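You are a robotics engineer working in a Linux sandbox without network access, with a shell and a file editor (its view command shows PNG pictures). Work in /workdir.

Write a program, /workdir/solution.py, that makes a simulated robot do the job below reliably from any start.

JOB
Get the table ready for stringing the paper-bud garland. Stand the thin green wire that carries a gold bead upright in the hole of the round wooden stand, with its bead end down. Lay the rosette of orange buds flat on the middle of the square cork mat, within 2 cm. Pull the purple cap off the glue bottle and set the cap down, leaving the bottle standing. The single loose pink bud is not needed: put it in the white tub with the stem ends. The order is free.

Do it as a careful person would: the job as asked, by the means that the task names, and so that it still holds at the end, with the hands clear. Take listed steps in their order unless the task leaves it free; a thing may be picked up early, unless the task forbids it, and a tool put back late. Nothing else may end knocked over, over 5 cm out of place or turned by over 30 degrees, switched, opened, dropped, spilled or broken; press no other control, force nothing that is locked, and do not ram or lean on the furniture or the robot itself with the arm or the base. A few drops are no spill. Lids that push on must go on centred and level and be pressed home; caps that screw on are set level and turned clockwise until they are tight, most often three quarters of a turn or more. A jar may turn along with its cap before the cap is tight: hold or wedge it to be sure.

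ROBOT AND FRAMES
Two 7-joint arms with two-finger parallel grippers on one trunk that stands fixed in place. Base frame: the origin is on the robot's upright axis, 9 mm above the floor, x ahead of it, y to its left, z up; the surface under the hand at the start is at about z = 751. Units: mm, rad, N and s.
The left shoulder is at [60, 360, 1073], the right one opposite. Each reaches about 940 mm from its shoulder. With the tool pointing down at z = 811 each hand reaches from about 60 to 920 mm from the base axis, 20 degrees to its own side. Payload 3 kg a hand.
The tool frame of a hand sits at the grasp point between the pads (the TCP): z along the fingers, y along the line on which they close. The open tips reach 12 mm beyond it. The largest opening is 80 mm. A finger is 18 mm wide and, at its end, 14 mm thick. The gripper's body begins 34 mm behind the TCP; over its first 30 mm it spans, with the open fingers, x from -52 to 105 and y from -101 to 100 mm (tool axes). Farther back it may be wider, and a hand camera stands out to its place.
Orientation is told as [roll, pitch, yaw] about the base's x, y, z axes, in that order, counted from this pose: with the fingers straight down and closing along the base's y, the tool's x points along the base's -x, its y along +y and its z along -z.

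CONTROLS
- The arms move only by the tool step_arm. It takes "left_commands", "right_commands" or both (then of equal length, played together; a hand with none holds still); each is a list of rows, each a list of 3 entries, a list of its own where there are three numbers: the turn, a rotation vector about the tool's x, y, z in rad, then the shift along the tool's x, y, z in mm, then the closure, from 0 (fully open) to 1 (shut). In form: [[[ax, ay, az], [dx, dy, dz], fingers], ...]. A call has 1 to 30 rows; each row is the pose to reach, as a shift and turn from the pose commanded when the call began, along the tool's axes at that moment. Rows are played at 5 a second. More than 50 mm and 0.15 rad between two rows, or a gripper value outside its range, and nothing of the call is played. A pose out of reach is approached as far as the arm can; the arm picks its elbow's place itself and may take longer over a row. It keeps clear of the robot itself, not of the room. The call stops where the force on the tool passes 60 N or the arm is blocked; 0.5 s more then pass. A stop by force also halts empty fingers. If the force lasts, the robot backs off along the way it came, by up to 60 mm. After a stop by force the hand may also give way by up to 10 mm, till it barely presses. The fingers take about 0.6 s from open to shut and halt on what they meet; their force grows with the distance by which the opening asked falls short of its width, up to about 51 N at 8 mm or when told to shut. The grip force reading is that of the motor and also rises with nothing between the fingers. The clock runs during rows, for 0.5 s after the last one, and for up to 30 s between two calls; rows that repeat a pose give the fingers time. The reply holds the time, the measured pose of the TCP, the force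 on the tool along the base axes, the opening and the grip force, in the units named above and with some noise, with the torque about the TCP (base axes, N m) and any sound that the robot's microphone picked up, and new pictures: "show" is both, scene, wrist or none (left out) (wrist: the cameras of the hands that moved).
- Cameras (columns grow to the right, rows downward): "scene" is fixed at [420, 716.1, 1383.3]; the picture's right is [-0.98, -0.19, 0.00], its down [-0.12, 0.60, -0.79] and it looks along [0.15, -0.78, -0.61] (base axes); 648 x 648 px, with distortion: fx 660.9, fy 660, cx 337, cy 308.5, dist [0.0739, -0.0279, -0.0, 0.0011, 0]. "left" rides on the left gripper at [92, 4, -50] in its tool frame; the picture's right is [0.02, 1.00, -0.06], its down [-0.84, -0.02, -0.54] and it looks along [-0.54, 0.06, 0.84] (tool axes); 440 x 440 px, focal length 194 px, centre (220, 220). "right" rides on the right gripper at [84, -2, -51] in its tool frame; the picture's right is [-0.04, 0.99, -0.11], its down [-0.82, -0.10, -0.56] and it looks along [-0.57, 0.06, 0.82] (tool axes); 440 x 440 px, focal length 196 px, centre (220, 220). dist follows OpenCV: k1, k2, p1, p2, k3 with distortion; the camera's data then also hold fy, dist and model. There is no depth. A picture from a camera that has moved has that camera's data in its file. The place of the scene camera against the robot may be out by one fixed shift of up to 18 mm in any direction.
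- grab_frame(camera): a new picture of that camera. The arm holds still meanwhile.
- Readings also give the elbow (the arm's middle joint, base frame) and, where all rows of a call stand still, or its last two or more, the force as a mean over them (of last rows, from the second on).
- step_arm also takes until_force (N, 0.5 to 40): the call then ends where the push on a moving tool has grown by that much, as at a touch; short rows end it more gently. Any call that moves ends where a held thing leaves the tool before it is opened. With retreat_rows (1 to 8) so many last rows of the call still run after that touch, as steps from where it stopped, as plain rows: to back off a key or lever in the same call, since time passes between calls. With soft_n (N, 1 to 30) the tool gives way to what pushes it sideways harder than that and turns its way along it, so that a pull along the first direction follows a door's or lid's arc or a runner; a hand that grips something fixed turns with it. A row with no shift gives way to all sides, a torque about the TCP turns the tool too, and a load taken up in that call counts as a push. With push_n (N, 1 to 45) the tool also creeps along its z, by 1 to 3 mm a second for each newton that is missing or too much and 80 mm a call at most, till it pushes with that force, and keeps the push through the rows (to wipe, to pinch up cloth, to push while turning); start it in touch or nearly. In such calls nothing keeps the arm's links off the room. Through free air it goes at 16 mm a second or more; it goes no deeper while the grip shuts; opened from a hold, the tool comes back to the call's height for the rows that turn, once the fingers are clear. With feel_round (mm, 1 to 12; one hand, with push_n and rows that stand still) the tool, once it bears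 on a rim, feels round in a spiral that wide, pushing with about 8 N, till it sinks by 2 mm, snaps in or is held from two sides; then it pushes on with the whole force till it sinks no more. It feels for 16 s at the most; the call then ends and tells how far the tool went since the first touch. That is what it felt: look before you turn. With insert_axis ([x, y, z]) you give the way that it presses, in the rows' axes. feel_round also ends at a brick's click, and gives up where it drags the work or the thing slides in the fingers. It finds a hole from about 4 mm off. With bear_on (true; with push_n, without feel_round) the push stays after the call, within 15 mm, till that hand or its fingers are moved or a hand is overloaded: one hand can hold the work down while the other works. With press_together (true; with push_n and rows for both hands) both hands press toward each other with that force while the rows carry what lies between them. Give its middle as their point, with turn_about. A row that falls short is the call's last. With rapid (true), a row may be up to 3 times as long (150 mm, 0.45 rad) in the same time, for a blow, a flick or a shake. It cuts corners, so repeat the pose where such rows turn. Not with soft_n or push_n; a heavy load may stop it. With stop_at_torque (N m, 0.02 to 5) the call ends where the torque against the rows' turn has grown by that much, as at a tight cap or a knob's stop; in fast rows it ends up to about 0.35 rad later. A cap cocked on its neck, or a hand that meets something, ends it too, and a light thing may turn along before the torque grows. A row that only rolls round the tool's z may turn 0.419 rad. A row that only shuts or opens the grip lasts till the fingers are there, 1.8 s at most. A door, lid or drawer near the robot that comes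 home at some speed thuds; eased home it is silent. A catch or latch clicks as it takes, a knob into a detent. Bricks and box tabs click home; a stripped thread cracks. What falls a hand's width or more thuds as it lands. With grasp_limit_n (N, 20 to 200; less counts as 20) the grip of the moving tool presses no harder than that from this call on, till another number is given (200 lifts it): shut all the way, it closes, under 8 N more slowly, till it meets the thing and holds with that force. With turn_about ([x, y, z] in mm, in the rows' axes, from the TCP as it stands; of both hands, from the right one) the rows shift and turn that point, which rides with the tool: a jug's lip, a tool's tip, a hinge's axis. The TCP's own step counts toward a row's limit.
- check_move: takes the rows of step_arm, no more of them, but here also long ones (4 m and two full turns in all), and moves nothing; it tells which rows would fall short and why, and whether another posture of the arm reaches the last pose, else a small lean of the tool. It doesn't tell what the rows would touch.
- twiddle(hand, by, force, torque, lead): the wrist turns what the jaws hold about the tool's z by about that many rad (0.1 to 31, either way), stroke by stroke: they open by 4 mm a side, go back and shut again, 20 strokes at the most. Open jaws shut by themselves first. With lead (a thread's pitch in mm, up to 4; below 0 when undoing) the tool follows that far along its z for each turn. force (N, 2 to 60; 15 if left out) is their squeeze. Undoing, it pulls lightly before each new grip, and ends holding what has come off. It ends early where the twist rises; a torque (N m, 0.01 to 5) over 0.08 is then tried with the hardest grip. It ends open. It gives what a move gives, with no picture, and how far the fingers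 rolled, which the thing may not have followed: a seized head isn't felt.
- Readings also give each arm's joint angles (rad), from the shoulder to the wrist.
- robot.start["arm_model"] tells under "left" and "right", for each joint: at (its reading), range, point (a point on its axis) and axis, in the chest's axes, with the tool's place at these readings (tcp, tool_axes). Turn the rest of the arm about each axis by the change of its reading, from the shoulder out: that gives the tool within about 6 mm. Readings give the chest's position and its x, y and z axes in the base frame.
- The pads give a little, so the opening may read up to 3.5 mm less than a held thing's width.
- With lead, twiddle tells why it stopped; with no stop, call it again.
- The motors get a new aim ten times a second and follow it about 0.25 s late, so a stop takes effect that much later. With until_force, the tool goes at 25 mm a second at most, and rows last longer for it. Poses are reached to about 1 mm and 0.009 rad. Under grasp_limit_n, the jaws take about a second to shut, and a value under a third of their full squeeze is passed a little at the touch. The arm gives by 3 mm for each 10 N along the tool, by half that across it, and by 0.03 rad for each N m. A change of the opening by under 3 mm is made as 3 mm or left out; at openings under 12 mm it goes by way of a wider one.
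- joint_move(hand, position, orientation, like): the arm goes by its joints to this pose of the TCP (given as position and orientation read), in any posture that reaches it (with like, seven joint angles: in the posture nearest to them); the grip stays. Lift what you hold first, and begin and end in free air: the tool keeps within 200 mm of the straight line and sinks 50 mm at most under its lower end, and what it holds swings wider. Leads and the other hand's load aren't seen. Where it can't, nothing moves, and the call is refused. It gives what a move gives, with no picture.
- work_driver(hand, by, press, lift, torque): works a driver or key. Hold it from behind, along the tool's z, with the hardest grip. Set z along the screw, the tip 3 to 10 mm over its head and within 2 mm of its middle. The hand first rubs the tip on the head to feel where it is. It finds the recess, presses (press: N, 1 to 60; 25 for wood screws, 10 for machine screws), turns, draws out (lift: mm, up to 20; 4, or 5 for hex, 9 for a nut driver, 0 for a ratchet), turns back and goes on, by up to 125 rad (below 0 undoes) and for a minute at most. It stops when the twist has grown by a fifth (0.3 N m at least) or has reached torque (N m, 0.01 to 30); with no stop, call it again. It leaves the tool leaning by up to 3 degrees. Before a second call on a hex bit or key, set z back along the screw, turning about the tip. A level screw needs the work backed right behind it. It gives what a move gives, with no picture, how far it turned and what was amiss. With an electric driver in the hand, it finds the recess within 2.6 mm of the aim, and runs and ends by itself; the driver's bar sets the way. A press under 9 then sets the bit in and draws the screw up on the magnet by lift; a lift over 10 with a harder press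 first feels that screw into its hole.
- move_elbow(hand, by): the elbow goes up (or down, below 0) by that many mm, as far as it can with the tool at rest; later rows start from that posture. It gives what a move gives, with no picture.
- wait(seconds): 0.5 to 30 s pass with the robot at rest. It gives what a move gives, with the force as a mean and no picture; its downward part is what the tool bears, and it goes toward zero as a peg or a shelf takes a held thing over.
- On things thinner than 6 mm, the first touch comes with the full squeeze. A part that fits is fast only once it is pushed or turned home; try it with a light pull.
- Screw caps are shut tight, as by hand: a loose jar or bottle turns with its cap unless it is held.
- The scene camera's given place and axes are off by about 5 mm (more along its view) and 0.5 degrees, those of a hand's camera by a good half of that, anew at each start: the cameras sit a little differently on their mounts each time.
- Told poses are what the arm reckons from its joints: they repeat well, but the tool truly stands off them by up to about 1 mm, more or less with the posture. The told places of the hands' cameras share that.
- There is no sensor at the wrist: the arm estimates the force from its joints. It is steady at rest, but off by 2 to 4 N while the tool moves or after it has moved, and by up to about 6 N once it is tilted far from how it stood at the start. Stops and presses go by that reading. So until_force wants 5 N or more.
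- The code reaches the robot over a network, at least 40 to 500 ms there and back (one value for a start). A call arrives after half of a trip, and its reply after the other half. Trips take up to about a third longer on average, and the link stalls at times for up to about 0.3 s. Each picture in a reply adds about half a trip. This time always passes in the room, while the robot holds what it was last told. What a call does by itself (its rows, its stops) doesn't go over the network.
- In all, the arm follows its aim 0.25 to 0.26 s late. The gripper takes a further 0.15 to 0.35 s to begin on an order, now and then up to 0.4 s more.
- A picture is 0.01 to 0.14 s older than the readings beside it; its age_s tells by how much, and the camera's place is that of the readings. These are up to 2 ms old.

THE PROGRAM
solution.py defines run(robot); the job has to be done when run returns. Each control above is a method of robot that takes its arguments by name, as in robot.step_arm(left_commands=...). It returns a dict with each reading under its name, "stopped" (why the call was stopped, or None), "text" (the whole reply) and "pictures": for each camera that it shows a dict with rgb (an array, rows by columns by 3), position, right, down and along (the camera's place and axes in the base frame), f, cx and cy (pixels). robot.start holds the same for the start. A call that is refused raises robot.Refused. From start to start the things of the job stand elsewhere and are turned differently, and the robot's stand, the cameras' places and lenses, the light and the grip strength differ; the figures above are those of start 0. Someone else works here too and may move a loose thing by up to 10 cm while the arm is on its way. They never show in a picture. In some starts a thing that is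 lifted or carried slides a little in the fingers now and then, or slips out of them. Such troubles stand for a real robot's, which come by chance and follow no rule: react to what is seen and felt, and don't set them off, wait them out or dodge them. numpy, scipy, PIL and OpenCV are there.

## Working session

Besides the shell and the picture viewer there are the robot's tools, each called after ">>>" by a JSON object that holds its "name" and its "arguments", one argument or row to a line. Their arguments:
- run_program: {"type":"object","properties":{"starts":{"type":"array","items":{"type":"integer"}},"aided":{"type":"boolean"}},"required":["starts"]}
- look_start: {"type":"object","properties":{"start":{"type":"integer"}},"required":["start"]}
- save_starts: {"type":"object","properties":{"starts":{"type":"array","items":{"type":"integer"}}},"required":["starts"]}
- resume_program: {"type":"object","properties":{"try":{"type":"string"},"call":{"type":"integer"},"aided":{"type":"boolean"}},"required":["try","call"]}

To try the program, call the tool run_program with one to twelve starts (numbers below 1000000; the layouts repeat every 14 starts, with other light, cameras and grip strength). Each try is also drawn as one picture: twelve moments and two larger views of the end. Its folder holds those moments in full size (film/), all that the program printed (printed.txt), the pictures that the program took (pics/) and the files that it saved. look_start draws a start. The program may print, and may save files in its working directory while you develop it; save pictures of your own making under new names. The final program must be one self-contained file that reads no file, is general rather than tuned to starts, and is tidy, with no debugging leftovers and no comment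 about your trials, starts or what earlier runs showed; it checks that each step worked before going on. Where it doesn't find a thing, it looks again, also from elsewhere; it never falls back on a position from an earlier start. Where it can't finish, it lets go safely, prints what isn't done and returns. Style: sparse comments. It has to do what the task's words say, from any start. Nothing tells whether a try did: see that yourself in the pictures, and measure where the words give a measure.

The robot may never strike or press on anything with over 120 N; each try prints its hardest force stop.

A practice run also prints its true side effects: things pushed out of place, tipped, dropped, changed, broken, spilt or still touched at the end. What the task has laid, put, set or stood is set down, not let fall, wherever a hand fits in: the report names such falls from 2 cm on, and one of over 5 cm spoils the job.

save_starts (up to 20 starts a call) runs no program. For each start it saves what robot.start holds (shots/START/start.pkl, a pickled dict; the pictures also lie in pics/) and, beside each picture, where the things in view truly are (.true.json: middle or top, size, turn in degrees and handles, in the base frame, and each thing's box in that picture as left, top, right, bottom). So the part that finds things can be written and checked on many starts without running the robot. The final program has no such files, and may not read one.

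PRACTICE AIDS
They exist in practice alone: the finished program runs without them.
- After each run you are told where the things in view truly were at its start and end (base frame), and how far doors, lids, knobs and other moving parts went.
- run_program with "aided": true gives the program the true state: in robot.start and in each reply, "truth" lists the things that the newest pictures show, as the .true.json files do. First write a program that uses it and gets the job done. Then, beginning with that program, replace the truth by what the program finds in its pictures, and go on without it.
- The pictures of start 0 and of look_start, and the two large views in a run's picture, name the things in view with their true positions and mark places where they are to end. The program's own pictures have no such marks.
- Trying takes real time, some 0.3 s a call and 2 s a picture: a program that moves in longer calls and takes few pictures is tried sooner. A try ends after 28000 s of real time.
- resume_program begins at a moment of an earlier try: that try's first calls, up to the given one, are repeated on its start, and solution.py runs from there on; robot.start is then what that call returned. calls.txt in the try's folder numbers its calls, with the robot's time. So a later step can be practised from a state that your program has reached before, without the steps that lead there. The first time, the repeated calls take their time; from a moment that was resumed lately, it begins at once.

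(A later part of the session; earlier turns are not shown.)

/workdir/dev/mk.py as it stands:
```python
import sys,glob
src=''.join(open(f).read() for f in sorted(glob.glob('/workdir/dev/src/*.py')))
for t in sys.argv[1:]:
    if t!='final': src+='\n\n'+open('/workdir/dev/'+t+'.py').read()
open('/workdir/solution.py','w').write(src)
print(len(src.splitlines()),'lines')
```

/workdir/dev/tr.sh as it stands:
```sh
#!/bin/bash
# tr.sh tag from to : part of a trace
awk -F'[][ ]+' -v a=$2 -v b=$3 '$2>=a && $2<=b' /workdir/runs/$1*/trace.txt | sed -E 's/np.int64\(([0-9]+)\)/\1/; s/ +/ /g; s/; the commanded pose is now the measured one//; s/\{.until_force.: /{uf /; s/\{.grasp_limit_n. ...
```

```bash
cd /workdir && cat dev/src/d_arm.py dev/src/e_plan.py
```

```text
# ---------------------------------------------------------------- the arms

@dataclass
class Pose:
    """One pose of a tool, or an array of them."""
    position: np.ndarray
    axes: np.ndarray

    def __getitem__(self, index):
        return Pose(self.position[index], self.axes[index])

    def moved(self, shift):
        return Pose(self.position + shift, self.axes)

    def raised(self, by):
        return self.moved(by * UP)

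    def backed(self, by):
        return self.moved(-by * self.axes[..., 2])

    def turned(self, rotation, about):
        return Pose(about + rotation @ (self.position - about), rotation @ self.axes)

    def place(self, points):
        return self.position[..., None, :] + points @ np.swapaxes(self.axes, -1, -2)

    def local(self, points):
        return (points - self.position) @ self.axes

    def rotation_to(self, other):
        """Rotation vectors in this pose's own axes."""
        return Rotation.from_matrix(np.swapaxes(self.axes, -1, -2) @ other.axes).as_rotvec()


def tool(position, yaw=0., lean=0., spin=0.):
    """The fingers point down, leaning toward the yaw; without spin the camera is on the lower side."""
    return Pose(np.array(position, float), turn('z', yaw) @ turn('y', -lean) @ FINGERS_DOWN @ turn('z', spin))


def stack(poses):
    poses = [stack(pose) if isinstance(pose, (list, tuple)) else pose for pose in poses]
    return Pose(np.array([pose.position for pose in poses]), np.array([pose.axes for pose in poses]))


def box(*spans):
    ticks = [np.linspace(low, high, int(np.ceil((high - low) / 23)) + 1) for low, high in spans]
    return np.stack(np.meshgrid(*ticks), -1).reshape(-1, 3)


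def finger_points(opening):
    finger = box((-9, 9), (opening / 2, opening / 2 + 14), (-34, 12))
    return np.vstack([finger, finger * [1, -1, 1]])


HAND_POINTS = np.vstack([box((-23, 23), (-101, 101), (-100, -36)), box((-32, 32), (-40, 40), (-105, -85)),
                         box((-52, -52), (-16, 16), (-74, -44)), box((62, 62), (-62, 62), (-145, -125)),
                         box((78, 98), (-18, 18), (-90, -47)), box((112, 112), (-18, 18), (-90, -58)),
                         box((45, 70), (-12, 12), (-115, -85))])
BALL = np.vstack([-UP, UP, *[at(circles(np.cos(a), 8)[0], np.sin(a)) for a in (-.8, 0, .8)]])
# Balls that make up the forearm: toward the elbow, to the inner side, radius.
FOREARM = np.array([[0, 78, 60], [0, 40, 60], [0, 0, 56], [70, 92, 40], [120, 85, 40], [180, 50, 54], [230, 0, 62]])
HOME_JOINTS, STRETCHED = np.array([0, .3, 0, 2, 0, 1, 0]), .55
SEEDS = np.array([[0, .5, 0, 2, roll, .8, spin] for roll in (-1.5, 0, 1.5) for spin in (-2.6, -.8, 1)])


def filled(postures, step):
    return np.vstack([np.linspace(a, b, int(norm(a - b) / step) + 2) for a, b in zip(postures, postures[1:])])


class Chain:
    """The kinematics of one arm, for many postures at a time."""

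    def __init__(self, model, chest):
        self.rest = np.array(model['at'])
        self.low, self.high = np.array(model['range']).T
        self.points = chest.place(np.array(model['point']))
        self.hinges = unit(np.array(model['axis']) @ chest.axes.T)
        axes = Rotation.from_matrix(chest.axes @ np.array(model['tool_axes']).T).as_matrix()
        self.tool = Pose(chest.place(np.array([model['tcp']]))[0], axes)
        self.shoulder = self.points[0]

    def forward(self, joints):
        """The tool's poses, and a point and the direction of each joint's axis."""
        rotation, shift = np.tile(np.eye(3), (len(joints), 1, 1)), np.zeros((len(joints), 3))
        points, hinges = [], []
        for point, hinge, angle in zip(self.points, self.hinges, (joints - self.rest).T[..., None, None]):
            points.append(rotation @ point + shift)
            hinges.append(rotation @ hinge)
            cross = np.cross(np.eye(3), hinge)
            rotation = rotation @ (np.eye(3) + np.sin(angle) * cross + (1 - np.cos(angle)) * cross @ cross)
            shift = points[-1] - rotation @ point
        pose = Pose(rotation @ self.tool.position + shift, rotation @ self.tool.axes)
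        return pose, np.stack(points, 1), np.stack(hinges, 1)

    def inverse(self, goal, joints, steps=50):
        """Damped least squares, elbow up and off the joint limits: the postures and whether they get there."""
        for left in range(steps, -1, -1):
            pose, points, hinges = self.forward(joints)
            twist = Rotation.from_matrix(goal.axes @ np.swapaxes(pose.axes, 1, 2)).as_rotvec()
            error = np.c_[(goal.position - pose.position) / 300, twist]
            if not left:
                return joints, norm(error) < .004
            lever = np.concatenate([np.cross(hinges, pose.position[:, None] - points) / 300, hinges], 2)
            jacobian = np.swapaxes(lever, 1, 2)
            solver = lever @ np.linalg.inv(jacobian @ lever + (.02 if left > 15 else .002) * np.eye(6))
            pull = .6 * (np.maximum(self.low + .35 - joints, 0) - np.maximum(joints - self.high + .35, 0))
            pull[:, 2] -= .15 * joints[:, 2]
            pull *= left > 10
            step = (solver @ (error[..., None] - jacobian @ pull[..., None]))[..., 0] + pull
            step /= np.maximum(1, abs(step).max(1, keepdims=True) / .35)
            joints = np.clip(joints + step, self.low + .03, self.high - .03)

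    def solve(self, goal, seed):
        joints, reached = self.inverse(stack([goal]), seed[None])
        if not reached[0]:
            raise Trouble('a pose is out of reach')
        return joints[0]

    def room(self, joints):
        return np.minimum(joints - self.low, self.high - joints)

    def strain(self, joints):
        """What speaks against a posture: joints near their limits, a singular wrist, a stretched or low elbow."""
        cramped = (ramp(self.room(joints), .45, .03) ** 2).sum(-1)
        singular = ramp(np.hypot(np.cos(joints[..., 4]), joints[..., 5] + .12), .5, .1)
        return 30 * cramped + 60 * singular + 8 * joints[..., 2] ** 2 + 10 * ramp(joints[..., 3], 1., .4)

    def link_points(self, joints):
        """Points on the wrist and on the forearm, with room for the arm's own choice of its elbow."""
        pose, points, hinges = self.forward(joints)
        along = hinges[:, 4] * np.sign(self.hinges[4] @ (self.points[3] - self.points[5]))
        inward = hinges[:, 5] * -np.sign(self.shoulder[1])
        forearm = points[:, 5, None] + FOREARM[:, :1] * along[:, None] + FOREARM[:, 1:2] * inward[:, None]
        knuckle = (forearm[:, :1] - pose.position[:, None]) @ pose.axes
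        swung = np.concatenate([pose.place(knuckle @ turn('z', angle)) for angle in (-30, 30)], 1)
        balls = (pose.place(np.outer((-135, -180, -225, -250), UP))[:, :, None] + 52 * BALL,
                 forearm[:, :, None] + FOREARM[:, 2, None, None] * BALL, swung[:, :, None] + FOREARM[0, 2] * BALL)
        return np.concatenate(balls, 1).reshape(len(joints), -1, 3)


class Link:
    """The robot, with its latest readings."""

    def __init__(self, robot):
        self.robot, self.readings = robot, robot.start

    def call(self, control, **arguments):
        try:
            self.readings = control(**arguments)
        except self.robot.Refused as refusal:
            raise Refusal(f'a move was refused: {refusal}') from None
        return self.readings['stopped']

    def play(self, rows, **options):
        return self.call(self.robot.step_arm, **{arm.side + '_commands': r for arm, r in rows.items()}, **options)


class Arm:
    def __init__(self, link, side):
        self.link, self.side = link, side
        self.outward = 1 if side == 'left' else -1
        chest = Pose(np.array(link.readings['chest position']), np.array(link.readings['chest axes']).T)
        self.chain = Chain(link.readings['arm_model'][side], chest)
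        self.opening, self.closed = 80., False
        self.load = self.parked_neighbour = None
        self.missed = []

    def reading(self, name):
        return np.array(self.link.readings[f'{self.side}_{name}'], float)

    @property
    def pose(self):
        axes = Rotation.from_euler('xyz', self.reading('orientation')).as_matrix() @ FINGERS_DOWN
        return Pose(self.reading('position'), axes)

    @property
    def joints(self):
        return self.reading('joint angles')

    @property
    def gap(self):
        return float(self.reading('finger_gap'))

    def outline(self):
        return np.vstack([self.pose.place(HAND_POINTS), self.chain.link_points(self.joints[None])[0]])

    def stands_like(self, joints):
        return abs(self.joints - joints).max() < .4

    def reaches(self, pose):
        joints, reached = self.chain.inverse(stack([pose]), self.joints[None])
        return reached[0] and joints[0, 3] > STRETCHED

    def row(self, rotation=(0., 0., 0.), shift=(0., 0., 0.), opening=None):
        return [[*map(float, rotation)], [*map(float, shift)], 1 - (opening or self.opening) / 80]

    def line(self, goal, pace, count=1):
        rotation, shift = self.pose.rotation_to(goal), self.pose.local(goal.position)
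        count = int(np.ceil(max(count, norm(shift) / pace, norm(rotation) / .13)))
        return [self.row(rotation * k / count, shift * k / count) for k in range(1, count + 1)]

    def heed(self, stopped):
        if stopped:
            kind = Touch if 'as much as was asked' in stopped else Slip if 'left the tool' in stopped else Trouble
            if kind is Trouble:
                self.missed.append(self.pose)
            raise kind(f'the {self.side} hand {stopped.split(";")[0]}')

    def play(self, rows, **options):
        self.heed(self.link.play({self: rows}, **options))

    def move(self, goal, pace=40, **options):
        """Goes straight to the pose, the slower the more its joints have to turn."""
        bend = abs(self.chain.inverse(stack([goal]), self.joints[None], 10)[0] - self.joints).max()
        while len(rows := self.line(goal, pace, min(1 + bend / .08, 20))) > 29:
            before = self.pose.position
            self.play(rows[:29], **options)
            if norm(self.pose.position - before) < pace:
                self.miss(goal)
        self.play(rows + rows[-1:], **options)
        if norm(self.pose.position - goal.position) > 2.5:
            self.play(self.line(goal, pace)[:30], **options)
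        if norm(self.pose.position - goal.position) > 6 or norm(self.pose.rotation_to(goal)) > .06:
            self.miss(goal)

    def miss(self, goal):
        self.missed.append(goal)
        raise Trouble(f'the {self.side} hand fell short of a pose')

    def rise(self, height):
        """Goes up to that height, or as near it as the arm reaches."""
        poses = (self.pose.raised(by) for by in np.arange(height - self.pose.position[2], 10, -20))
        if pose := next(filter(self.reaches, poses), None):
            self.move(pose)

    def settle(self, goal):
        """Goes to the pose as exactly as the arm can; it makes no move at all for a very small step."""
        self.move(goal.raised(2), 10)
        for height in (0, 2, 0):
            if norm((self.pose.position - goal.position)[:2]) > .4:
                self.move(goal.raised(height), 10)

    def swing(self, joints):
        """Turns the joints straight to the posture."""
        goal = self.chain.forward(joints[None])[0][0]
        angles = Rotation.from_matrix(goal.axes @ FINGERS_DOWN).as_euler('xyz')
        try:
            self.heed(self.link.call(self.link.robot.joint_move, hand=self.side, position=goal.position.tolist(),
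                                     orientation=angles.tolist(), like=joints.tolist()))
        except Refusal:
            path = self.chain.forward(filled([self.joints, joints], .04)[1:])[0]
            for part in np.array_split(np.arange(len(path.position)), len(path.position) // 25 + 1):
                self.play([self.row(self.pose.rotation_to(path[k]), self.pose.local(path[k].position)) for k in part])
        if norm(self.pose.position - goal.position) > 25:
            self.miss(goal)

    def nudge(self, shift, pace=10):
        """Shifts the tool and leaves its turn as it is."""
        count = max(1, int(np.ceil(norm(shift) / pace)))
        rows = [self.row(shift=shift @ self.pose.axes * k / count) for k in range(1, count + 1)]
        self.play(rows + rows[-1:])

    def feel(self, shift, force=5, pace=1):
        """Shifts the tool slowly; tells whether it met something."""
        count = min(30, int(np.ceil(norm(shift) / pace)))
        rows = [self.row(shift=shift @ self.pose.axes * k / count) for k in range(1, count + 1)]
        try:
            self.play(rows, until_force=force)
        except Touch:
            return True
        return False

    def open(self, opening=80., gently=False):
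        self.opening, self.closed, self.load = opening, False, None
        self.link.play({self: [self.row(opening=min(self.gap + 6, opening))] * 3 * gently + [self.row()] * 2})
        if self.gap < opening - 6:
            self.link.play({self: [self.row()] * 3})

    def shut(self, force, opening=0.):
        self.opening, self.closed = opening, True
        self.play([self.row()] * 4, grasp_limit_n=force)
        return self.gap

    def pinch(self, opening):
        """Closes on a soft thing, whose giving way may be taken for a slip; lets go if the jaws close much too far."""
        before, self.opening, self.closed = self.opening, opening, True
        self.link.play({self: [self.row()] * 4})
        if self.gap < opening - 4.5:
            self.open(before)
            raise Slip('the jaws closed too far')
        if self.gap < opening - 1.5:
            self.opening = self.gap


# ---------------------------------------------------------------- what is in the way

LEVELS = np.array([0, 7, 14, 24, 36, 70, 110, 160, 220, 290])
SCRAP_HEIGHT, CLUTTER_HEIGHT, TALL = 4, 27, 36
SLIM = ('bud', 'wire', 'cap')


def footprint(thing, margin):
    points = KINDS[thing.kind].outline @ turn('z', thing.yaw)[:2, :2].T + thing.xy
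    points = (points[:, None] + circles(margin, 12)).reshape(-1, 2)
    return cv2.convexHull(np.rint(GRID.cells(points)).astype(np.int32))


class Ground:
    """The clutter besides the known things. Where a picture shows the cloth, the air in front of it is empty."""

    def __init__(self, views, table, things):
        layers = np.array([at(GRID.xy, table + level) for level in LEVELS])
        self.empty = np.max([view.read(view.cloth(), layers) > .5 for view in views], 0)
        cloth = max(blobs(cv2.erode(self.empty[0].astype(np.uint8), disc(1))), key=len, default=None)
        if cloth is None:
            raise Trouble('the table is not to be seen')
        top = cv2.fillConvexPoly(np.zeros(GRID.xy.shape[:2], np.uint8), cv2.convexHull(cloth.astype(np.int32)), 1)
        self.inset = cv2.distanceTransform(top, cv2.DIST_L2, 5) * GRID.step
        patches = ndimage.label(~self.empty[0])[0]
        self.empty |= np.isin(patches, patches[top == 0]) & (self.inset < 45) & (norm(GRID.xy) < 600)
        heights = np.where(self.empty.any(0), LEVELS[self.empty.argmax(0)], CLUTTER_HEIGHT)
        self.heights = heights.clip(0, CLUTTER_HEIGHT).astype(np.uint8)
        for thing in things:
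            if thing.kind not in SLIM:
                cv2.fillConvexPoly(self.heights, footprint(thing, 14), 0)
        bulky = cv2.morphologyEx(self.heights, cv2.MORPH_OPEN, disc(5))
        for thing in things:
            cv2.fillConvexPoly(self.heights, footprint(thing, 14), 0)
        self.heights = np.maximum(self.heights, bulky)
        half_width = cv2.distanceTransform(np.sign(self.heights), cv2.DIST_L2, 5) * GRID.step
        for columns, rows in map(np.transpose, blobs(self.heights > 0)):
            points = at(GRID.xy[rows, columns], table)
            pale = sum(view.read(view.pale - .75 * view.solid, points).sum() for view in views) > 0
            if np.median(self.heights[rows, columns]) <= 14 or pale and half_width[rows, columns].max() < 19:
                self.heights[rows, columns] = SCRAP_HEIGHT
        self.fans = self.find_fans()

    def find_fans(self):
        """The desk fan is the one tall thing about; it is known by its round foot near the table's edge."""
        cloth = self.empty[0] & (self.inset > 0)
        places = GRID.xy[~cloth & (self.inset > 20) & (self.inset < 170)]
        inside, around = (GRID.read(cloth, places[:, None, None] + circles(FAN_FOOT_RADIUS + offsets)).mean((1, 2))
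                          for offsets in np.array([(-45, -20, -9), (2, 7, 13)]))
        scores = around - 2 * inside
        return [Thing('fan', places[k]) for k in np.argsort(scores)[-1:] if scores[k] > .42]


class Obstacles:
    """A height map of the clutter and of some of the known things."""

    def __init__(self, ground, table, things, clutter_height=CLUTTER_HEIGHT):
        self.table, self.empty = table, ground.empty
        heights = ground.heights.clip(0, clutter_height).astype(np.int16)
        for thing in sorted([*things, *ground.fans], key=lambda thing: KINDS[thing.kind].height):
            kind = KINDS[thing.kind]
            cv2.fillConvexPoly(heights, footprint(thing, kind.margin), int(kind.height + thing.base))
        self.room = cv2.distanceTransform((heights == 0).astype(np.uint8), cv2.DIST_L2, 5) * GRID.step
        self.room = np.minimum(self.room, ground.inset - 30)
        self.exact, self.near, self.wide = (cv2.dilate(heights, disc(radius)).astype(float) for radius in (0, 2, 7))

    def body_hazard(self, points):
        """A cost for each set of points; infinite where they would strike something."""
        z = points[..., 2] - self.table
        level = np.searchsorted(LEVELS, z).clip(0, len(LEVELS) - 1)
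        unseen = (z > TALL) & (z < LEVELS[-1]) & ~GRID.read(self.empty, points, level)
        cost = 60 * (z < GRID.read(self.wide, points) + 12).mean(-1) + 6 * unseen.mean(-1)
        return np.where((z < GRID.read(self.near, points) + 4).any(-1), np.inf, cost)

    def tip_hazard(self, points):
        """The same for fingers and what they hold, which may come down to the table and close to low things."""
        z = points[..., 2] - self.table
        exact, near, wide = (GRID.read(heights, points) for heights in (self.exact, self.near, self.wide))
        scraping = (near > 0) & (z < near)
        cost = 10 * scraping.any(-1) + 100 * scraping.mean(-1) + 6 * ((wide > 0) & (z < wide)).mean(-1)
        cost += 30 * ((exact > SCRAP_HEIGHT) & (z < exact)).any(-1)
        return np.where((scraping & (near > TALL)).any(-1) | (z < -8).any(-1), np.inf, cost)

    def hand_hazard(self, poses, tips):
        return self.body_hazard(poses.place(HAND_POINTS)) + self.tip_hazard(poses.place(tips))

    def highest(self, start, end, radius):
        """The height of what lies along a straight way of that half width."""
        way = np.linspace(start, end, int(norm(end - start) / 6) + 2)
        return GRID.read(self.near, way[:, None, None] + circles((0, radius / 2, radius), 16)).max()


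@dataclass
class Leg:
    """One arm's part in each of a number of options: the poses to go through, first to last."""
    arm: Arm
    routes: list
    obstacles: Obstacles
    opening: float
    least_bend: float = .8

    def rate(self, poses):
        """The cost and the postures for each of these routes."""
        chain, (count, length) = self.arm.chain, poses.position.shape[:2]
        index = np.repeat(np.arange(count), len(SEEDS))
        joints, reached = chain.inverse(poses[index, -1], np.tile(SEEDS, (count, 1)))
        cost, postures = np.where(reached, 0., np.inf), np.repeat(joints[:, None], length, 1)
        for k in reversed(range(length)):
            live = np.flatnonzero(np.isfinite(cost))
            if not len(live):
                break
            later = postures[live, min(k + 1, length - 1)]
            joints, reached = chain.inverse(poses[index[live], k], later, 22)
            postures[live, k] = joints
            jump = abs(joints - later).max(1)
            reached &= joints[:, 3] > self.least_bend
            cost[live] += np.where(reached & (jump < 1.2), chain.strain(joints) / length + 8 * jump ** 2, np.inf)
            links = chain.link_points(joints)
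            cost[live] += self.obstacles.body_hazard(links)
            body = np.concatenate([links[:, ::5], poses[index[live], k].raised(40).place(HAND_POINTS[::3])], 1)
            room = self.arm.parked_neighbour.query(body, distance_upper_bound=120)[0].min(1)
            cost[live] += np.where(room > 35, 20 * ramp(room, 120, 35), np.inf)
        cost += .7 * abs(postures[:, 0] - self.arm.joints).sum(1)
        cost += 60 * ramp(chain.room(postures).min((1, 2)), .14, .03)
        best = cost.reshape(count, -1).argmin(1) + np.arange(count) * len(SEEDS)
        return cost[best], postures[best]


@dataclass
class Plan:
    cost: float
    option: int
    legs: tuple
    postures: list

    @property
    def arm(self):
        return self.legs[0].arm

    @property
    def start(self):
        return self.postures[0][0]

    @property
    def route(self):
        return self.legs[0].routes[self.option]


def choose(costs, *legs):
    """The cheapest option that all the arms can go through, or None."""
    costs = np.array(costs, float)
    if not len(costs):
        return None
    poses = [stack(leg.routes) for leg in legs]
    for leg, pose in zip(legs, poses):
        costs += leg.obstacles.hand_hazard(pose, finger_points(leg.opening)).sum(1)
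        for missed in leg.arm.missed:
            alike = ramp((pose.axes * missed.axes).sum((2, 3)), 2, 3)
            costs += 40 * (alike * ramp(norm(pose.position - missed.position), 100, 0)).max(1)
        for back, reach in ((0, 941), (207, 815)):
            costs[(norm(pose.backed(back).position - leg.arm.chain.shoulder) > reach).any(1)] = np.inf
    order = [k for k in np.argsort(costs) if np.isfinite(costs[k])][:240]
    best = None
    for first in range(0, len(order), 20):
        batch = order[first:first + 20]
        if best and best.cost < costs[batch[0]] + 12:
            break
        rated = [leg.rate(pose[batch]) for leg, pose in zip(legs, poses)]
        totals = costs[batch] + sum(cost for cost, _ in rated)
        k = totals.argmin()
        if totals[k] < (best.cost if best else np.inf):
            best = Plan(totals[k], batch[k], legs, [postures[k] for _, postures in rated])
    return best


def cheapest(plans):
    return min(filter(None, plans), key=lambda plan: plan.cost, default=None)


def thinned(chain, stops, slack):
    """As few of the postures as keep the tool that near to its way."""
    def strays(part):
        ways = (chain.forward(filled(postures, .015))[0].position for postures in (part, [part[0], part[-1]]))
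        offsets = distance_matrix(*ways)
        return max(offsets.min(0).max(), offsets.min(1).max()) > slack

    kept = [0]
    while (first := kept[-1]) < len(stops) - 1:
        lasts = range(len(stops) - 1, first + 1, -1)
        kept.append(next((last for last in lasts if not strays(stops[first:last + 1])), first + 1))
    return [stops[k] for k in kept]


def way_round(arm, goal, obstacles, tips, other, floor):
    """The postures of a clear way to the goal, as low as may be but not under the floor's height, or None.

    The tool turns as it would if the joints went straight to their goals, which keeps them off their limits.
    Straight over both ends the air is taken to be free.
    """
    def clear(stops):
        joints = filled(stops, .025)
        path = chain.forward(joints)[0]
        astray = [norm((path.position - end.position)[:, :2]) + 100 * norm(end.rotation_to(path)) for end in ends]
        checked = np.minimum(*astray) > 12
        if not checked.any():
            return True
        body = np.concatenate([path[checked].place(HAND_POINTS), chain.link_points(joints[checked])], 1)
        ahead = path[checked].place(tips)
        return (np.isfinite(obstacles.body_hazard(body)).all() and (obstacles.tip_hazard(ahead) < 10).all()
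                and ahead[..., 2].min() > min(obstacles.table + 10, ends.place(tips)[..., 2].min())
                and neighbour.query(body[:, ::3], distance_upper_bound=20)[0].min() > 20)

    chain, neighbour = arm.chain, cKDTree(other.outline())
    direct = np.linspace(arm.joints, goal, 12)
    swept = chain.forward(direct)[0]
    ends = swept[[0, -1]]
    for places in (np.linspace(*ends.position, len(direct)), swept.position):
        raised = direct
        for height in obstacles.table + floor + np.array([0, 30, 60, 90, 120, 160, 220, 300]):
            higher, reached = chain.inverse(Pose(at(places, places[:, 2].clip(height)), swept.axes), raised, 10)
            raised = np.where(reached[:, None], higher, raised)
            if clear(stops := [direct[0], *raised, goal]):
                fewer = (thinned(chain, stops, slack) for slack in (8 + floor / 14, 7))
                return next(filter(clear, fewer), stops)[1:]
    return None
```

```bash
cd /workdir && cat dev/src/a_base.py dev/src/f_scene.py && dev/tr.sh 061_start118 170 200 200
```

```text
"""Gets the table ready for stringing the paper-bud garland.

Units are mm, N and degrees (joint angles: rad); places are in the base frame unless said otherwise.
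"""
from collections import Counter
from contextlib import suppress
from dataclasses import dataclass, field, replace
from itertools import product

import cv2
import numpy as np
from scipy import ndimage
from scipy.optimize import least_squares
from scipy.spatial import cKDTree, distance_matrix
from scipy.spatial.transform import Rotation

UP = np.array([0., 0., 1.])
FINGERS_DOWN = np.diag([-1., 1., -1.])
ROUGH_TABLE_HEIGHT = 755.
MOUNT_SPREAD = np.array([3, 3, 3, .005, .005, .005])

# Nominal shapes; a profile lists (radius, height).
MAT_SIDE, MAT_TOP = 100, 6
STAND_RADIUS, STAND_TOP = 35, 28
TUB_SIZE, TUB_TOP, TUB_FLOOR = (102, 145), 32, 3
ROSETTE_RADIUS, ROSETTE_TOP = 26.5, 8
BUD_RADIUS = 3.5
WIRE_LENGTH, WIRE_WIDTH, WIRE_STUB, WIRE_SLOPE = 140, 1.33, 26, .046
BEAD_RADIUS, BEAD_LENGTH = 6, 9
BOTTLE_RADIUS, BOTTLE_TOP = 19.5, 128
BODY_PROFILE = ((17, 0), (19.5, 4), (19.5, 72), (17, 81), (11, 88))
COLLAR_PROFILE = ((10.5, 89), (10.5, 99), (6.5, 103))
CAP_PROFILE = ((6, 104), (4.2, 128))
CAP_LENGTH, CAP_RADIUS = 24, 5.5
FAN_FOOT_RADIUS, FAN_RADIUS, FAN_TOP = 75, 110, 290


class Trouble(Exception):
    """A step did not work out."""


class Refusal(Trouble):
    """The robot would not make a move."""


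class Touch(Trouble):
    """A hand met something."""


class Slip(Trouble):
    """A held thing seems to have left the fingers."""


def norm(v):
    return np.linalg.norm(v, axis=-1)


def unit(v):
    return v / np.maximum(norm(v), 1e-9)[..., None]


def ramp(x, low, high):
    return np.clip((x - low) / (high - low), 0, 1)


def turn(axis, degrees):
    return Rotation.from_euler(axis, degrees, degrees=True).as_matrix()


def heading(degrees):
    a = np.radians(degrees)
    return np.stack([np.cos(a), np.sin(a)], -1)


def bearing(v):
    return np.degrees(np.arctan2(v[..., 1], v[..., 0]))


def at(xy, z):
    xy = np.asarray(xy, float)[..., :2]
    return np.concatenate([xy, np.broadcast_to(z, xy.shape[:-1])[..., None]], -1)


def circles(radii, count=32):
    return np.multiply.outer(np.atleast_1d(radii), heading(np.arange(count) * 360 / count))


def square(half, count):
    return np.stack(np.meshgrid(*[np.linspace(-half, half, count)] * 2), -1).reshape(-1, 2)


def lathe(profile):
    return np.vstack([at(circles(radius)[0], height) for radius, height in profile])


def slab(size, height, corner=0.):
    corners = np.array([[1, 1], [1, -1], [-1, 1], [-1, -1]]) * (np.array(size) / 2 - corner)
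    return at((corners[:, None] + circles(corner, 16)).reshape(-1, 2), height)


def disc(radius):
    size = 2 * int(round(radius)) + 1
    return cv2.getStructuringElement(cv2.MORPH_ELLIPSE, (size, size))


def blobs(mask, least=1):
    """The (column, row) pixels of each connected patch."""
    count, labels, stats, _ = cv2.connectedComponentsWithStats(mask.astype(np.uint8))
    for k in range(1, count):
        x, y, w, h, area = stats[k]
        if area >= least:
            yield np.argwhere(labels[y:y + h, x:x + w] == k)[:, ::-1] + [x, y]


def sample(image, pixels):
    """Interpolated values at (column, row) places, zero outside the image."""
    pixels = np.asarray(pixels, np.float32)
    flat = pixels.reshape(-1, 2)
    padded = np.pad(flat, ((0, -len(flat) % 256), (0, 0))).reshape(-1, 256, 2)
    values = cv2.remap(image.astype(np.float32, copy=False), padded, None, cv2.INTER_LINEAR)
    return values.reshape(-1, *image.shape[2:])[:len(flat)].reshape(*pixels.shape[:-1], *image.shape[2:])


class Grid:
    """Square cells over all the ground that the arms can get to."""

    def __init__(self, step):
        self.step, self.corner = step, np.array([60., -800.])
        self.xy = self.corner + step * np.stack(np.meshgrid(np.arange(1160 // step), np.arange(1700 // step)), -1)

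    def cells(self, xy):
        return (xy[..., :2] - self.corner) / self.step

    def read(self, image, xy, *layer):
        cells = np.rint(self.cells(xy)).astype(int).clip(0, np.array(self.xy.shape[1::-1]) - 1)
        return image[(*layer, cells[..., 1], cells[..., 0])]


GRID = Grid(4)


# ---------------------------------------------------------------- keeping track of the table

# Where the left hand looks from: x, y, height over the table, yaw, lean. The right hand mirrors it.
NEAR, FAR = (520, 190, 270, 0, -20), (720, 170, 350, 0, -5)
OUTWARD, INWARD = (600, 210, 250, 70, -15), (600, 180, 250, -85, -10)
CLOSE_IN, OUTER, FAR_INWARD = (400, 170, 230, 0, -20), (560, 400, 260, 0, -10), (740, 170, 340, -50, -5)
PARKED = (390, 500, 320, 0, 0)


class Scene:
    """The height of the table and the places of the things, as the hands' cameras show them."""

    def __init__(self, link, arms):
        self.link, self.arms = link, arms
        self.table, self.felt = ROUGH_TABLE_HEIGHT, False
        self.mounts = {arm.side: np.zeros(6) for arm in arms}
        self.marks, self.things, self.ground = [], {}, None
        self.seen, self.placed = set(), set()
        self.sought = ['mat', 'tub', 'stand', 'bottle', 'rosette', 'bud', 'wire']

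    def station(self, arm, x, y, height, yaw, lean):
        return tool((x, y * arm.outward, self.table + height), yaw * arm.outward, lean)

    def look(self, arm):
        picture = self.link.robot.grab_frame(camera=arm.side)['pictures'][arm.side]
        return View(picture, arm.side, self.mounts[arm.side], arm.pose)

    def go_both(self, station):
        goals = {arm: self.station(arm, *station) for arm in self.arms}
        count = max(len(arm.line(goal, 45)) for arm, goal in goals.items())
        rows = {arm: arm.line(goal, 45, count) for arm, goal in goals.items()}
        stopped = self.link.play({arm: r + r[-1:] for arm, r in rows.items()})
        if stopped:
            raise Trouble(f'the hands {stopped}')

    def survey(self, stations):
        """Looks over the whole table with both hands and leaves them parked."""
        views = []
        for station in stations:
            self.go_both(station)
            views += [self.look(arm) for arm in self.arms]
        self.go_both(PARKED)
        if not self.marks:
            self.marks = [(s.kind, s.view, s.view.project(at(s.xy, self.table + KINDS[kind].middle)))
                          for kind in self.sought if KINDS[kind].middle
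                          for s in self.sightings(kind, views) if s.score > .75]
            self.calibrate()
            for view in views:
                view.remount(self.mounts[view.side])
        self.seen = {kind for kind in self.sought if self.locate(kind, views)}
        self.ground = Ground(views, self.table, [self.things[kind] for kind in self.seen])

    def calibrate(self):
        """Finds how the cameras sit on their brackets and the height of the table, from the things seen by both."""
        kinds = sorted({kind for kind, _, _ in self.marks})
        places = [np.median([view.on_plane(pixel, self.table + KINDS[k].middle)
                             for k, view, pixel in self.marks if k == kind], 0) for kind in kinds]

        def misfit(guess):
            mounts, table = dict(zip(self.mounts, guess[:12].reshape(2, 6) * MOUNT_SPREAD)), guess[12]
            places = dict(zip(kinds, guess[13:].reshape(-1, 2)))
            for view in {view for _, view, _ in self.marks}:
                view.remount(mounts[view.side])
            errors = [view.project(at(places[kind], table + KINDS[kind].middle)) - pixel
                      for kind, view, pixel in self.marks]
            return np.r_[np.ravel(errors) / .4, guess[:12], (table - self.table) / (.2 if self.felt else 30)]

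        best = least_squares(misfit, np.r_[np.zeros(12), self.table, np.ravel(places)], loss='soft_l1', f_scale=1.5).x
        self.mounts = dict(zip(self.mounts, best[:12].reshape(2, 6) * MOUNT_SPREAD))
        if not self.felt:
            self.table = best[12]

    def note_touch(self, height):
        if not self.felt or abs(height - self.table) < 3:
            first, self.table, self.felt = not self.felt, height, True
            if first:
                self.calibrate()

    def sightings(self, kind, views, within=np.inf):
        """The sightings, one from each picture, of the place that the pictures support best."""
        centre = self.things[kind].xy if kind in self.things else np.zeros(2)
        found = [replace(s, view=view) for view in views for s in KINDS[kind].finder(view, self.table, self.things)
                 if s.score > .3 and norm(s.xy - centre) < within]
        found.sort(key=lambda s: s.score)
        groups = [list({s.view: s for s in found if s.agrees(lead)}.values()) for lead in found if lead.score > .45]
        return max(groups, key=lambda group: sum(s.score ** 3 for s in group), default=[])

    def is_at(self, kind, xy):
        return kind in self.things and norm(self.things[kind].xy - xy) < 25

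    def locate(self, kind, views, within=np.inf):
        group = self.sightings(kind, views, within)
        strayed = group and kind in self.placed and not self.is_at(kind, group[0].xy)
        if not group or len(views) > 1 and sum(s.score for s in group) < (1.5 if strayed else .75):
            return None
        weights = [s.score ** 3 / s.view.pixel_size(at(s.xy, self.table)) ** 2 for s in group]
        best = group[np.argmax(weights)]
        self.things[kind] = replace(best, xy=np.average([s.xy for s in group], 0, weights))
        return self.things[kind]

    def check(self, kind, arm):
        """Finds the thing anew from where the hand is, and notices if the bottle has been moved."""
        view = self.look(arm)
        if kind != 'bottle' and 'bottle' in self.things:
            for bottle in self.sightings('bottle', [view], 150):
                if bottle.score > .6 and norm(bottle.xy - self.things['bottle'].xy) > 12:
                    self.things['bottle'] = bottle
        return self.locate(kind, [view], 150)

    def obstacles(self, *ignored, wire_up=False):
        things = [thing for thing in self.things.values() if thing.kind not in ignored]
        if 'wire' in self.placed or wire_up and 'stand' in self.things:
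            things.append(replace(self.things['stand'], kind='standing wire'))
        return Obstacles(self.ground, self.table, things, SCRAP_HEIGHT if 'clutter' in ignored else CLUTTER_HEIGHT)

    def free_spots(self, obstacles, radius, step=5):
        """Places on the cloth with that much room round them, and a cost for being cramped or hard to reach."""
        room = obstacles.room[::step, ::step]
        spots, room = GRID.xy[::step, ::step][room > radius], room[room > radius]
        reach = np.minimum(*(norm(spots - arm.chain.shoulder[:2]) for arm in self.arms))
        return spots, 16 * ramp(room, radius + 40, radius) + 50 * (ramp(reach, 420, 300) + ramp(reach, 700, 830))
170 r 0 JM 0.08 [ 561. -197.6 943.3] gap 35.9 0.1 
171 r 3 [ 558.5 -193.2 943.3] gap 35.9 0.0 F [-0.1 -0.9 0.2] 
172 r 10 {uf 10} [ 557.7 -178.2 876.2] gap 35.9 0.2 F [-0.5 -0.6 1.3] 
173 r 4 {gl 200} [ 557.6 -177.9 876.2] gap 9.6 51.8 F [-0.1 -1.8 0.9] 
173 < rest_plan right cap ('right', 16.3, 24, [0.2, 0.2, -0.0, 2.5, 1.0, 0.5, -2.4]) (0.2s)
173 < cap_rest_plan right ('right', 16.3, 24, [0.2, 0.2, -0.0, 2.5, 1.0, 0.5, -2.4]) (0.2s)
174 r 17 [ 557.2 -178.1 908.2] gap 9.6 52.4 F [-0.2 -1. -0.6] heard: pop
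174 truth cap [557.0, -180.0, 902.0] -88.0 0 
176 r 6 [ 561.6 -226. 908.6] gap 9.6 52.0 F [-0.9 -0.6 1.1] 
176 truth cap [562.0, -227.0, 903.0] -88.0 0 inhand [ 3.3 -0.3 4.6]
177 l 8 {uf 5} [ 557.1 -175.9 817.7] gap 36.3 52.3 F [-0.2 0.3 4. ] TOUCH
177 truth bottle [558.0, -180.0, 817.0] -89.0 0 
178 l 5 [ 557.1 -175.9 817.6] gap 79.9 0.1 F [-0.1 0.3 3.6] 
179 l 4 [ 553.1 -130.6 821.9] gap 79.9 0.0 F [-1.5 0.1 3. ] 
179 truth cap [562.0, -227.0, 902.0] -88.0 0 inhand [ 3.9 -0.2 5.3]
180 l 5 [ 553.3 -131. 905.1] gap 79.9 0.1 F [-0.2 -0.2 2.1] 
180 truth cap [562.0, -227.0, 903.0] -88.0 0 inhand [ 3.4 -0.3 4.5]
181 l 0 JM 0.01 [ 555. -129.7 955.3] gap 79.9 0.0 
181 truth cap [562.0, -227.0, 902.0] -88.0 0 inhand [ 3.8 -0.2 5.3]
182 l 0 JM 0.03 [494.8 99.6 967.3] gap 79.9 0.1 
183 l 0 JM 0.01 [ 405.6 443.1 1060.5] gap 79.9 0.0 
184 l 0 JM 0.02 [ 390.7 500.2 1075.2] gap 79.9 0.0 
184 < holds right 1.0 (0.0s)
185 r 0 JM 0.10 [ 510.8 -248.6 909.8] gap 0.0 40.7 stopped (right hand): the held thing left the tool
185 truth cap [700.0, -232.0, 765.0] -96.0 105 inhand [ 60.8 -188.1 134.1]
185 PRINT Could not pull the cap off and set it down: the right hand stopped (right hand): the held thing left the tool.
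185 >> recover
186 wait {'seconds': 1} 
186 truth cap [718.0, -230.0, 760.0] 8.0 92 inhand [ 62.9 -204.7 138.4]
186 < holds right 0.0 (0.0s)
187 r 5 [ 512.2 -247.8 909.4] gap 30.0 0.1 F [-1. -1. 1.] 
188 r 4 [ 512.5 -266.9 949.9] gap 30.0 0.1 F [ 0.5 -1.3 -0.3] 
188 >> survey
189 r 2 [ 512.5 -266.8 949.8] gap 79.9 0.1 F [ 0.4 -1.3 -0.3] 
190 r 0 JM 0.00 [ 400.2 -478.8 1063.6] gap 79.9 0.1 
191 r 0 JM 0.01 [ 390.1 -500.1 1075.1] gap 79.9 0.0 
192 l 9 [ 519.5 189.9 1025.4] gap 79.9 0.0 F [0.8 0.5 1.5] 
192 r 9 [ 519.6 -189.2 1023.9] gap 79.9 0.0 F [ 0.7 -1. -0.7] 
195 l 6 [ 720. 169.8 1105.7] gap 79.9 0.1 F [-0.1 0.5 1.5] 
195 r 6 [ 719.7 -170.7 1106.2] gap 79.9 0.1 F [-0.9 -1.2 -0.4] 
198 l 12 [ 391.7 501.2 1073.6] gap 79.9 0.1 F [0.2 1.4 2.1] 
198 r 12 [ 390.4 -499.9 1074.3] gap 79.9 0.0 F [ 0.3 -0.9 -0.8] 
198 < locate mat ([620.3, -48.3], 75.1, 0, 0.98) (0.2s)
198 < locate tub ([649.9, 139.1], 96.7, 0, 0.96) (0.7s)
198 < locate stand ([686.0, -167.9], 0.0, 0, 1.0) (0.5s)
198 < locate bottle ([558.7, -180.0], 0.0, 0, 0.95) (0.2s)
198 < locate rosette ([618.8, -48.8], 2.6, 6, 1.0) (0.1s)
198 < locate bud ([645.9, 138.4], -140.2, 3, 1.0) (0.2s)
198 < locate wire ([437.5, 60.5], 15.5, 0, 1.0) (0.1s)
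198 < locate cap ([719.3, -229.6], 90.0, 0, 0.96, 'lying') (0.1s)
198 < fan [array([ 964., -344.])]
198 >> uncap
198 >> fetch_cap
198 < taking_plan left None (0.0s)
198 < slant_plan left cap None (0.0s)
198 < taking_plan right ('right', 54.5, 0, [0.3, 0.6, -0.1, 1.7, 0.1, 0.9, -1.4]) (0.1s)
198 < slant_plan right cap ('right', 54.5, 0, [0.3, 0.6, -0.1, 1.7, 0.1, 0.9, -1.4]) (0.1s)
198 < taking_plan left None (0.0s)
198 < grasp_plan left cap None (0.0s)
198 < taking_plan right ('right', 63.8, 12, [0.2, 0.6, -0.0, 1.7, 0.0, 0.9, -1.8]) (0.2s)
198 < grasp_plan right cap ('right', 63.8, 12, [0.2, 0.6, -0.0, 1.7, 0.0, 0.9, -1.8]) (0.2s)
198 < taking_plan right ('right', 63.8, 12, [0.2, 0.6, -0.0, 1.7, 0.0, 0.9, -1.8]) (0.2s)
198 < grasp_plan right cap ('right', 63.8, 12, [0.2, 0.6, -0.0, 1.7, 0.0, 0.9, -1.8]) (0.2s)
199 r 2 [ 390.6 -500. 1074.2] gap 26.6 0.1 F [-0.8 -0.4 0.1] 
200 r 0 JM 0.03 [ 539.4 -377. 997.6] gap 26.6 0.0 
```

```bash
cd /workdir && cp -r dev/src dev/src_061 && cat dev/mkres.py && ls dev dev/src && cat dev/t_bot.py dev/t_rel.py 2>/dev/null; dev/tr.sh 061_start118 200 235 200
```

```text
"""mkres.py TAG CALL TAIL: solution + debug + embedded state of that run + an experiment"""
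import sys,base64,zlib,subprocess; sys.path.insert(0,'/workdir/dev')
from offline import *
tag,call,tail=sys.argv[1],int(sys.argv[2]),sys.argv[3]
R=Run(tag); st=R.state[max(n for n in R.state if n<=call)]
gf=R.dir+'/ground.pkl'
g=pickle.load(open(gf,'rb')) if os.path.exists(gf) else None
g=pickle.loads(zlib.decompress(g[max(n for n in g if n<=call)])) if g else G[int(tag.split('start')[1])%14][1]
model=pickle.load(open('/workdir/shots/%d/start.pkl'%(int(tag.split('start')[1])%14),'rb'))['arm_model']
blob=base64.b64encode(zlib.compress(pickle.dumps((st,g,model)))).decode()
subprocess.run(['python','/workdir/dev/mk.py','x_debug'])
open('/workdir/solution.py','a').write('''
def resumed(robot):
    import base64,zlib
    st,g,model=_pickle.loads(zlib.decompress(base64.b64decode(%r)))
    for k,v in st['readings'].items(): robot.start.setdefault(k,v)
    robot.start.setdefault('arm_model',model)
    r=_Robot(robot); r.truth.update(st['truth']); r.note(robot.start); j=Job(r); _JOB.append(j); sc=j.scene
    sc.table,sc.felt,sc.mounts=st['table'],True,st['mounts']; sc.marks=[None]
    sc.things.update({k:Thing(**{a.replace('lying','fallen'):b for a,b in v.items()}) for k,v in st['things'].items()}); sc.seen=set(sc.things); sc.placed.update(st.get('placed',()))
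    sc.ground=Ground.__new__(Ground); sc.ground.__dict__.update(g)
    for a in j.arms:
        o=j.other(a); P=sc.station(o,*PARKED); a.opening=a.gap
        a.parked_neighbour=cKDTree(np.vstack([P.place(HAND_POINTS),o.chain.link_points(o.chain.solve(P,HOME_JOINTS)[None])[0]]))
    return j,r
'''%blob+open('/workdir/dev/'+tail+'.py').read())
dev:
crop.py
data.py
drops.py
drops2.py
e_ros.py
ed.py
emap.py
ev1.py
ev2.py
ev_all.py
ev_cap.py
ev_check.py
ev_fallen.py
ev_flat.py
ev_held.py
ev_held2.py
ev_hole.py
ev_margin.py
ev_peck.py
ev_stand.py
ev_stray.py
ev_surv.py
ev_tower.py
fake.py
fan.py
gmap.py
grounds.pkl
held.pkl
holes.py
jumps.py
kin.py
layouts.pkl
lib0.py
lib1.py
lint.py
load.py
mk.py
mk_drop.py
mk_held.py
mkres.py
mont.py
moves.py
offline.py
pecks.py
pics.py
regr.py
ros_g.py
ros_w.py
src
src_048
src_053
src_059
src_061
sum.py
t1.py
t2.py
t3.py
t_bot.py
t_rel.py
tab.py
tab2.py
tr.sh
why.py
x_cap.py
x_debug.py
x_draw.py
x_drop.py
x_e.py
x_geo.py
x_jm.py
x_reach.py
x_survey.py
x_thr.py
x_wire.py

dev/src:
a_base.py
b_view.py
c_find.py
d_arm.py
e_plan.py
f_scene.py
g_job.py
def run(robot):
    j,r=resumed(robot); j.bottle_home=np.array([751.6,-286.5]); j.note_cap_off(); j.wire_seen_up=True
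    j.do()
    _print(''.join(l[:125]+'\n' for l in open('trace.txt') if 'collar_in' in l or 'truth bottle' in l or 'carrying' in l).replace('\n\n','\n'))
def run(robot):
    j,r=resumed(robot); j.bottle_home=np.array([807.,-96.]); j.note_cap_off()
    try: j.do()
    finally: _pickle.dump(_PICS,open('state.pkl','wb')); _pickle.dump(_GROUNDS,open('ground.pkl','wb'))
200 r 0 JM 0.03 [ 539.4 -377. 997.6] gap 26.6 0.0 
201 r 0 JM 0.03 [ 688.8 -254.5 925.5] gap 26.6 0.0 
202 r 0 JM 0.03 [ 719.1 -230.1 905.3] gap 26.6 0.0 
203 r 3 [ 719.3 -229. 905.7] gap 26.6 0.1 F [-0.5 -0.8 0.1] 
204 < locate cap ([719.4, -229.8], 95.0, 0, 0.89, 'lying') (0.0s)
205 r 4 [ 719.3 -229.3 816.8] gap 26.6 0.1 F [ 0.4 -0.2 0. ] 
206 < locate cap ([718.9, -229.6], 95.0, 0, 0.91, 'lying') (0.0s)
207 r 3 [ 719.2 -230.3 787.8] gap 26.6 0.0 F [-0.4 -0.3 0.2] 
208 < locate cap ([719.0, -229.9], 95.0, 0, 0.89, 'lying') (0.0s)
209 r 3 [ 719. -229.9 806.1] gap 26.6 0.1 F [-0.4 -0.5 0.3] 
210 r 30 {uf 5} [ 719.7 -230.2 780.9] gap 26.6 0.0 F [-0.1 -1. 0.1] TOUCH
211 r 19 {uf 5} [ 719.8 -230.1 780.8] gap 26.6 0.0 F [-0.2 -0.7 0.1] TOUCH
211 < touch_down right 13.4 (9.6s)
211 PRINT Could not pull the cap off and set it down: the fingers did not get down beside the cap.
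211 >> recover
212 wait {'seconds': 1} 
213 r 4 [ 719.3 -229.8 825.9] gap 26.6 0.0 F [-0.6 -0.3 -2.3] 
214 r 4 [ 718.9 -229.8 904.8] gap 26.6 0.0 F [-0.6 -2.3 -1.1] 
214 >> survey
215 r 2 [ 718.9 -229.8 904.8] gap 79.5 0.2 F [-0.6 -2.3 -1.1] 
216 r 0 JM 0.01 [ 718.7 -229.7 955.7] gap 79.5 0.0 
217 r 0 JM 0.03 [ 599.3 -328.3 967.2] gap 79.5 0.0 
218 r 0 JM 0.01 [ 449.2 -450.9 1044.8] gap 79.5 0.1 
219 r 0 JM 0.00 [ 389.4 -500.7 1075.3] gap 79.5 0.0 
220 l 9 [ 520.2 190.4 1025.2] gap 79.9 0.1 F [0.3 2.1 0.8] 
220 r 9 [ 519.1 -188.2 1025.1] gap 79.5 0.1 F [ 1.1 -1.7 -1.1] 
223 l 6 [ 720.1 171.3 1105.9] gap 79.9 0.0 F [2. 1.3 0.8] 
223 r 6 [ 719.2 -170.9 1106.4] gap 79.5 0.0 F [-0.5 -0.5 -1.2] 
226 l 12 [ 391.5 501.2 1074.2] gap 79.9 0.1 F [-0.7 2.6 1.6] 
226 r 12 [ 391. -501.2 1073.3] gap 79.5 0.0 F [-0.6 -0.7 -0.7] 
226 < locate mat ([620.3, -48.0], 75.2, 0, 0.98) (0.2s)
226 < locate tub ([650.3, 138.8], 97.4, 0, 0.96) (0.6s)
226 < locate stand ([685.9, -167.7], 0.0, 0, 1.0) (0.3s)
226 < locate bottle ([558.5, -179.9], 0.0, 0, 0.94) (0.1s)
226 < locate rosette ([618.8, -48.8], 2.6, 6, 1.0) (0.1s)
226 < locate bud ([646.3, 138.6], -141.2, 3, 1.0) (0.2s)
226 < locate wire ([437.5, 60.6], 15.5, 0, 1.0) (0.1s)
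226 < locate cap ([719.3, -229.7], 90.0, 0, 0.98, 'lying') (0.1s)
226 < fan [array([ 964., -344.])]
226 >> uncap
226 >> fetch_cap
226 < taking_plan left None (0.0s)
226 < slant_plan left cap None (0.0s)
226 < taking_plan right ('right', 54.5, 0, [0.3, 0.6, -0.1, 1.7, 0.1, 0.9, -1.4]) (0.1s)
226 < slant_plan right cap ('right', 54.5, 0, [0.3, 0.6, -0.1, 1.7, 0.1, 0.9, -1.4]) (0.1s)
226 < taking_plan left None (0.0s)
226 < grasp_plan left cap None (0.0s)
226 < taking_plan right ('right', 65.1, 14, [0.2, 0.6, -0.0, 1.7, 0.0, 0.9, -1.8]) (0.2s)
226 < grasp_plan right cap ('right', 65.1, 14, [0.2, 0.6, -0.0, 1.7, 0.0, 0.9, -1.8]) (0.2s)
226 < taking_plan right ('right', 65.1, 14, [0.2, 0.6, -0.0, 1.7, 0.0, 0.9, -1.8]) (0.2s)
226 < grasp_plan right cap ('right', 65.1, 14, [0.2, 0.6, -0.0, 1.7, 0.0, 0.9, -1.8]) (0.2s)
227 r 2 [ 391.1 -500.7 1073.7] gap 27.0 0.1 F [ 0. -1.4 -0.6] 
228 r 0 JM 0.02 [ 540. -381.8 996.9] gap 27.0 0.0 
229 r 0 JM 0.02 [ 689.1 -261.2 924.9] gap 27.0 0.0 
230 r 0 JM 0.03 [ 718. -237.4 905.2] gap 27.0 0.0 
231 r 3 [ 720.2 -236.2 905.1] gap 27.0 0.0 F [-1.6 -0.6 -0.5] 
232 < locate cap ([719.2, -229.6], 95.0, 0, 0.89, 'lying') (0.0s)
233 r 4 [ 720.9 -236.6 818.1] gap 27.0 0.1 F [ 1.2 0.6 -1. ] 
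234 < locate cap ([719.2, -229.6], 95.0, 0, 0.91, 'lying') (0.0s)
235 r 3 [ 719.7 -236.1 787.3] gap 27.0 0.1 F [ 0.4 -2.4 0.9] 
```

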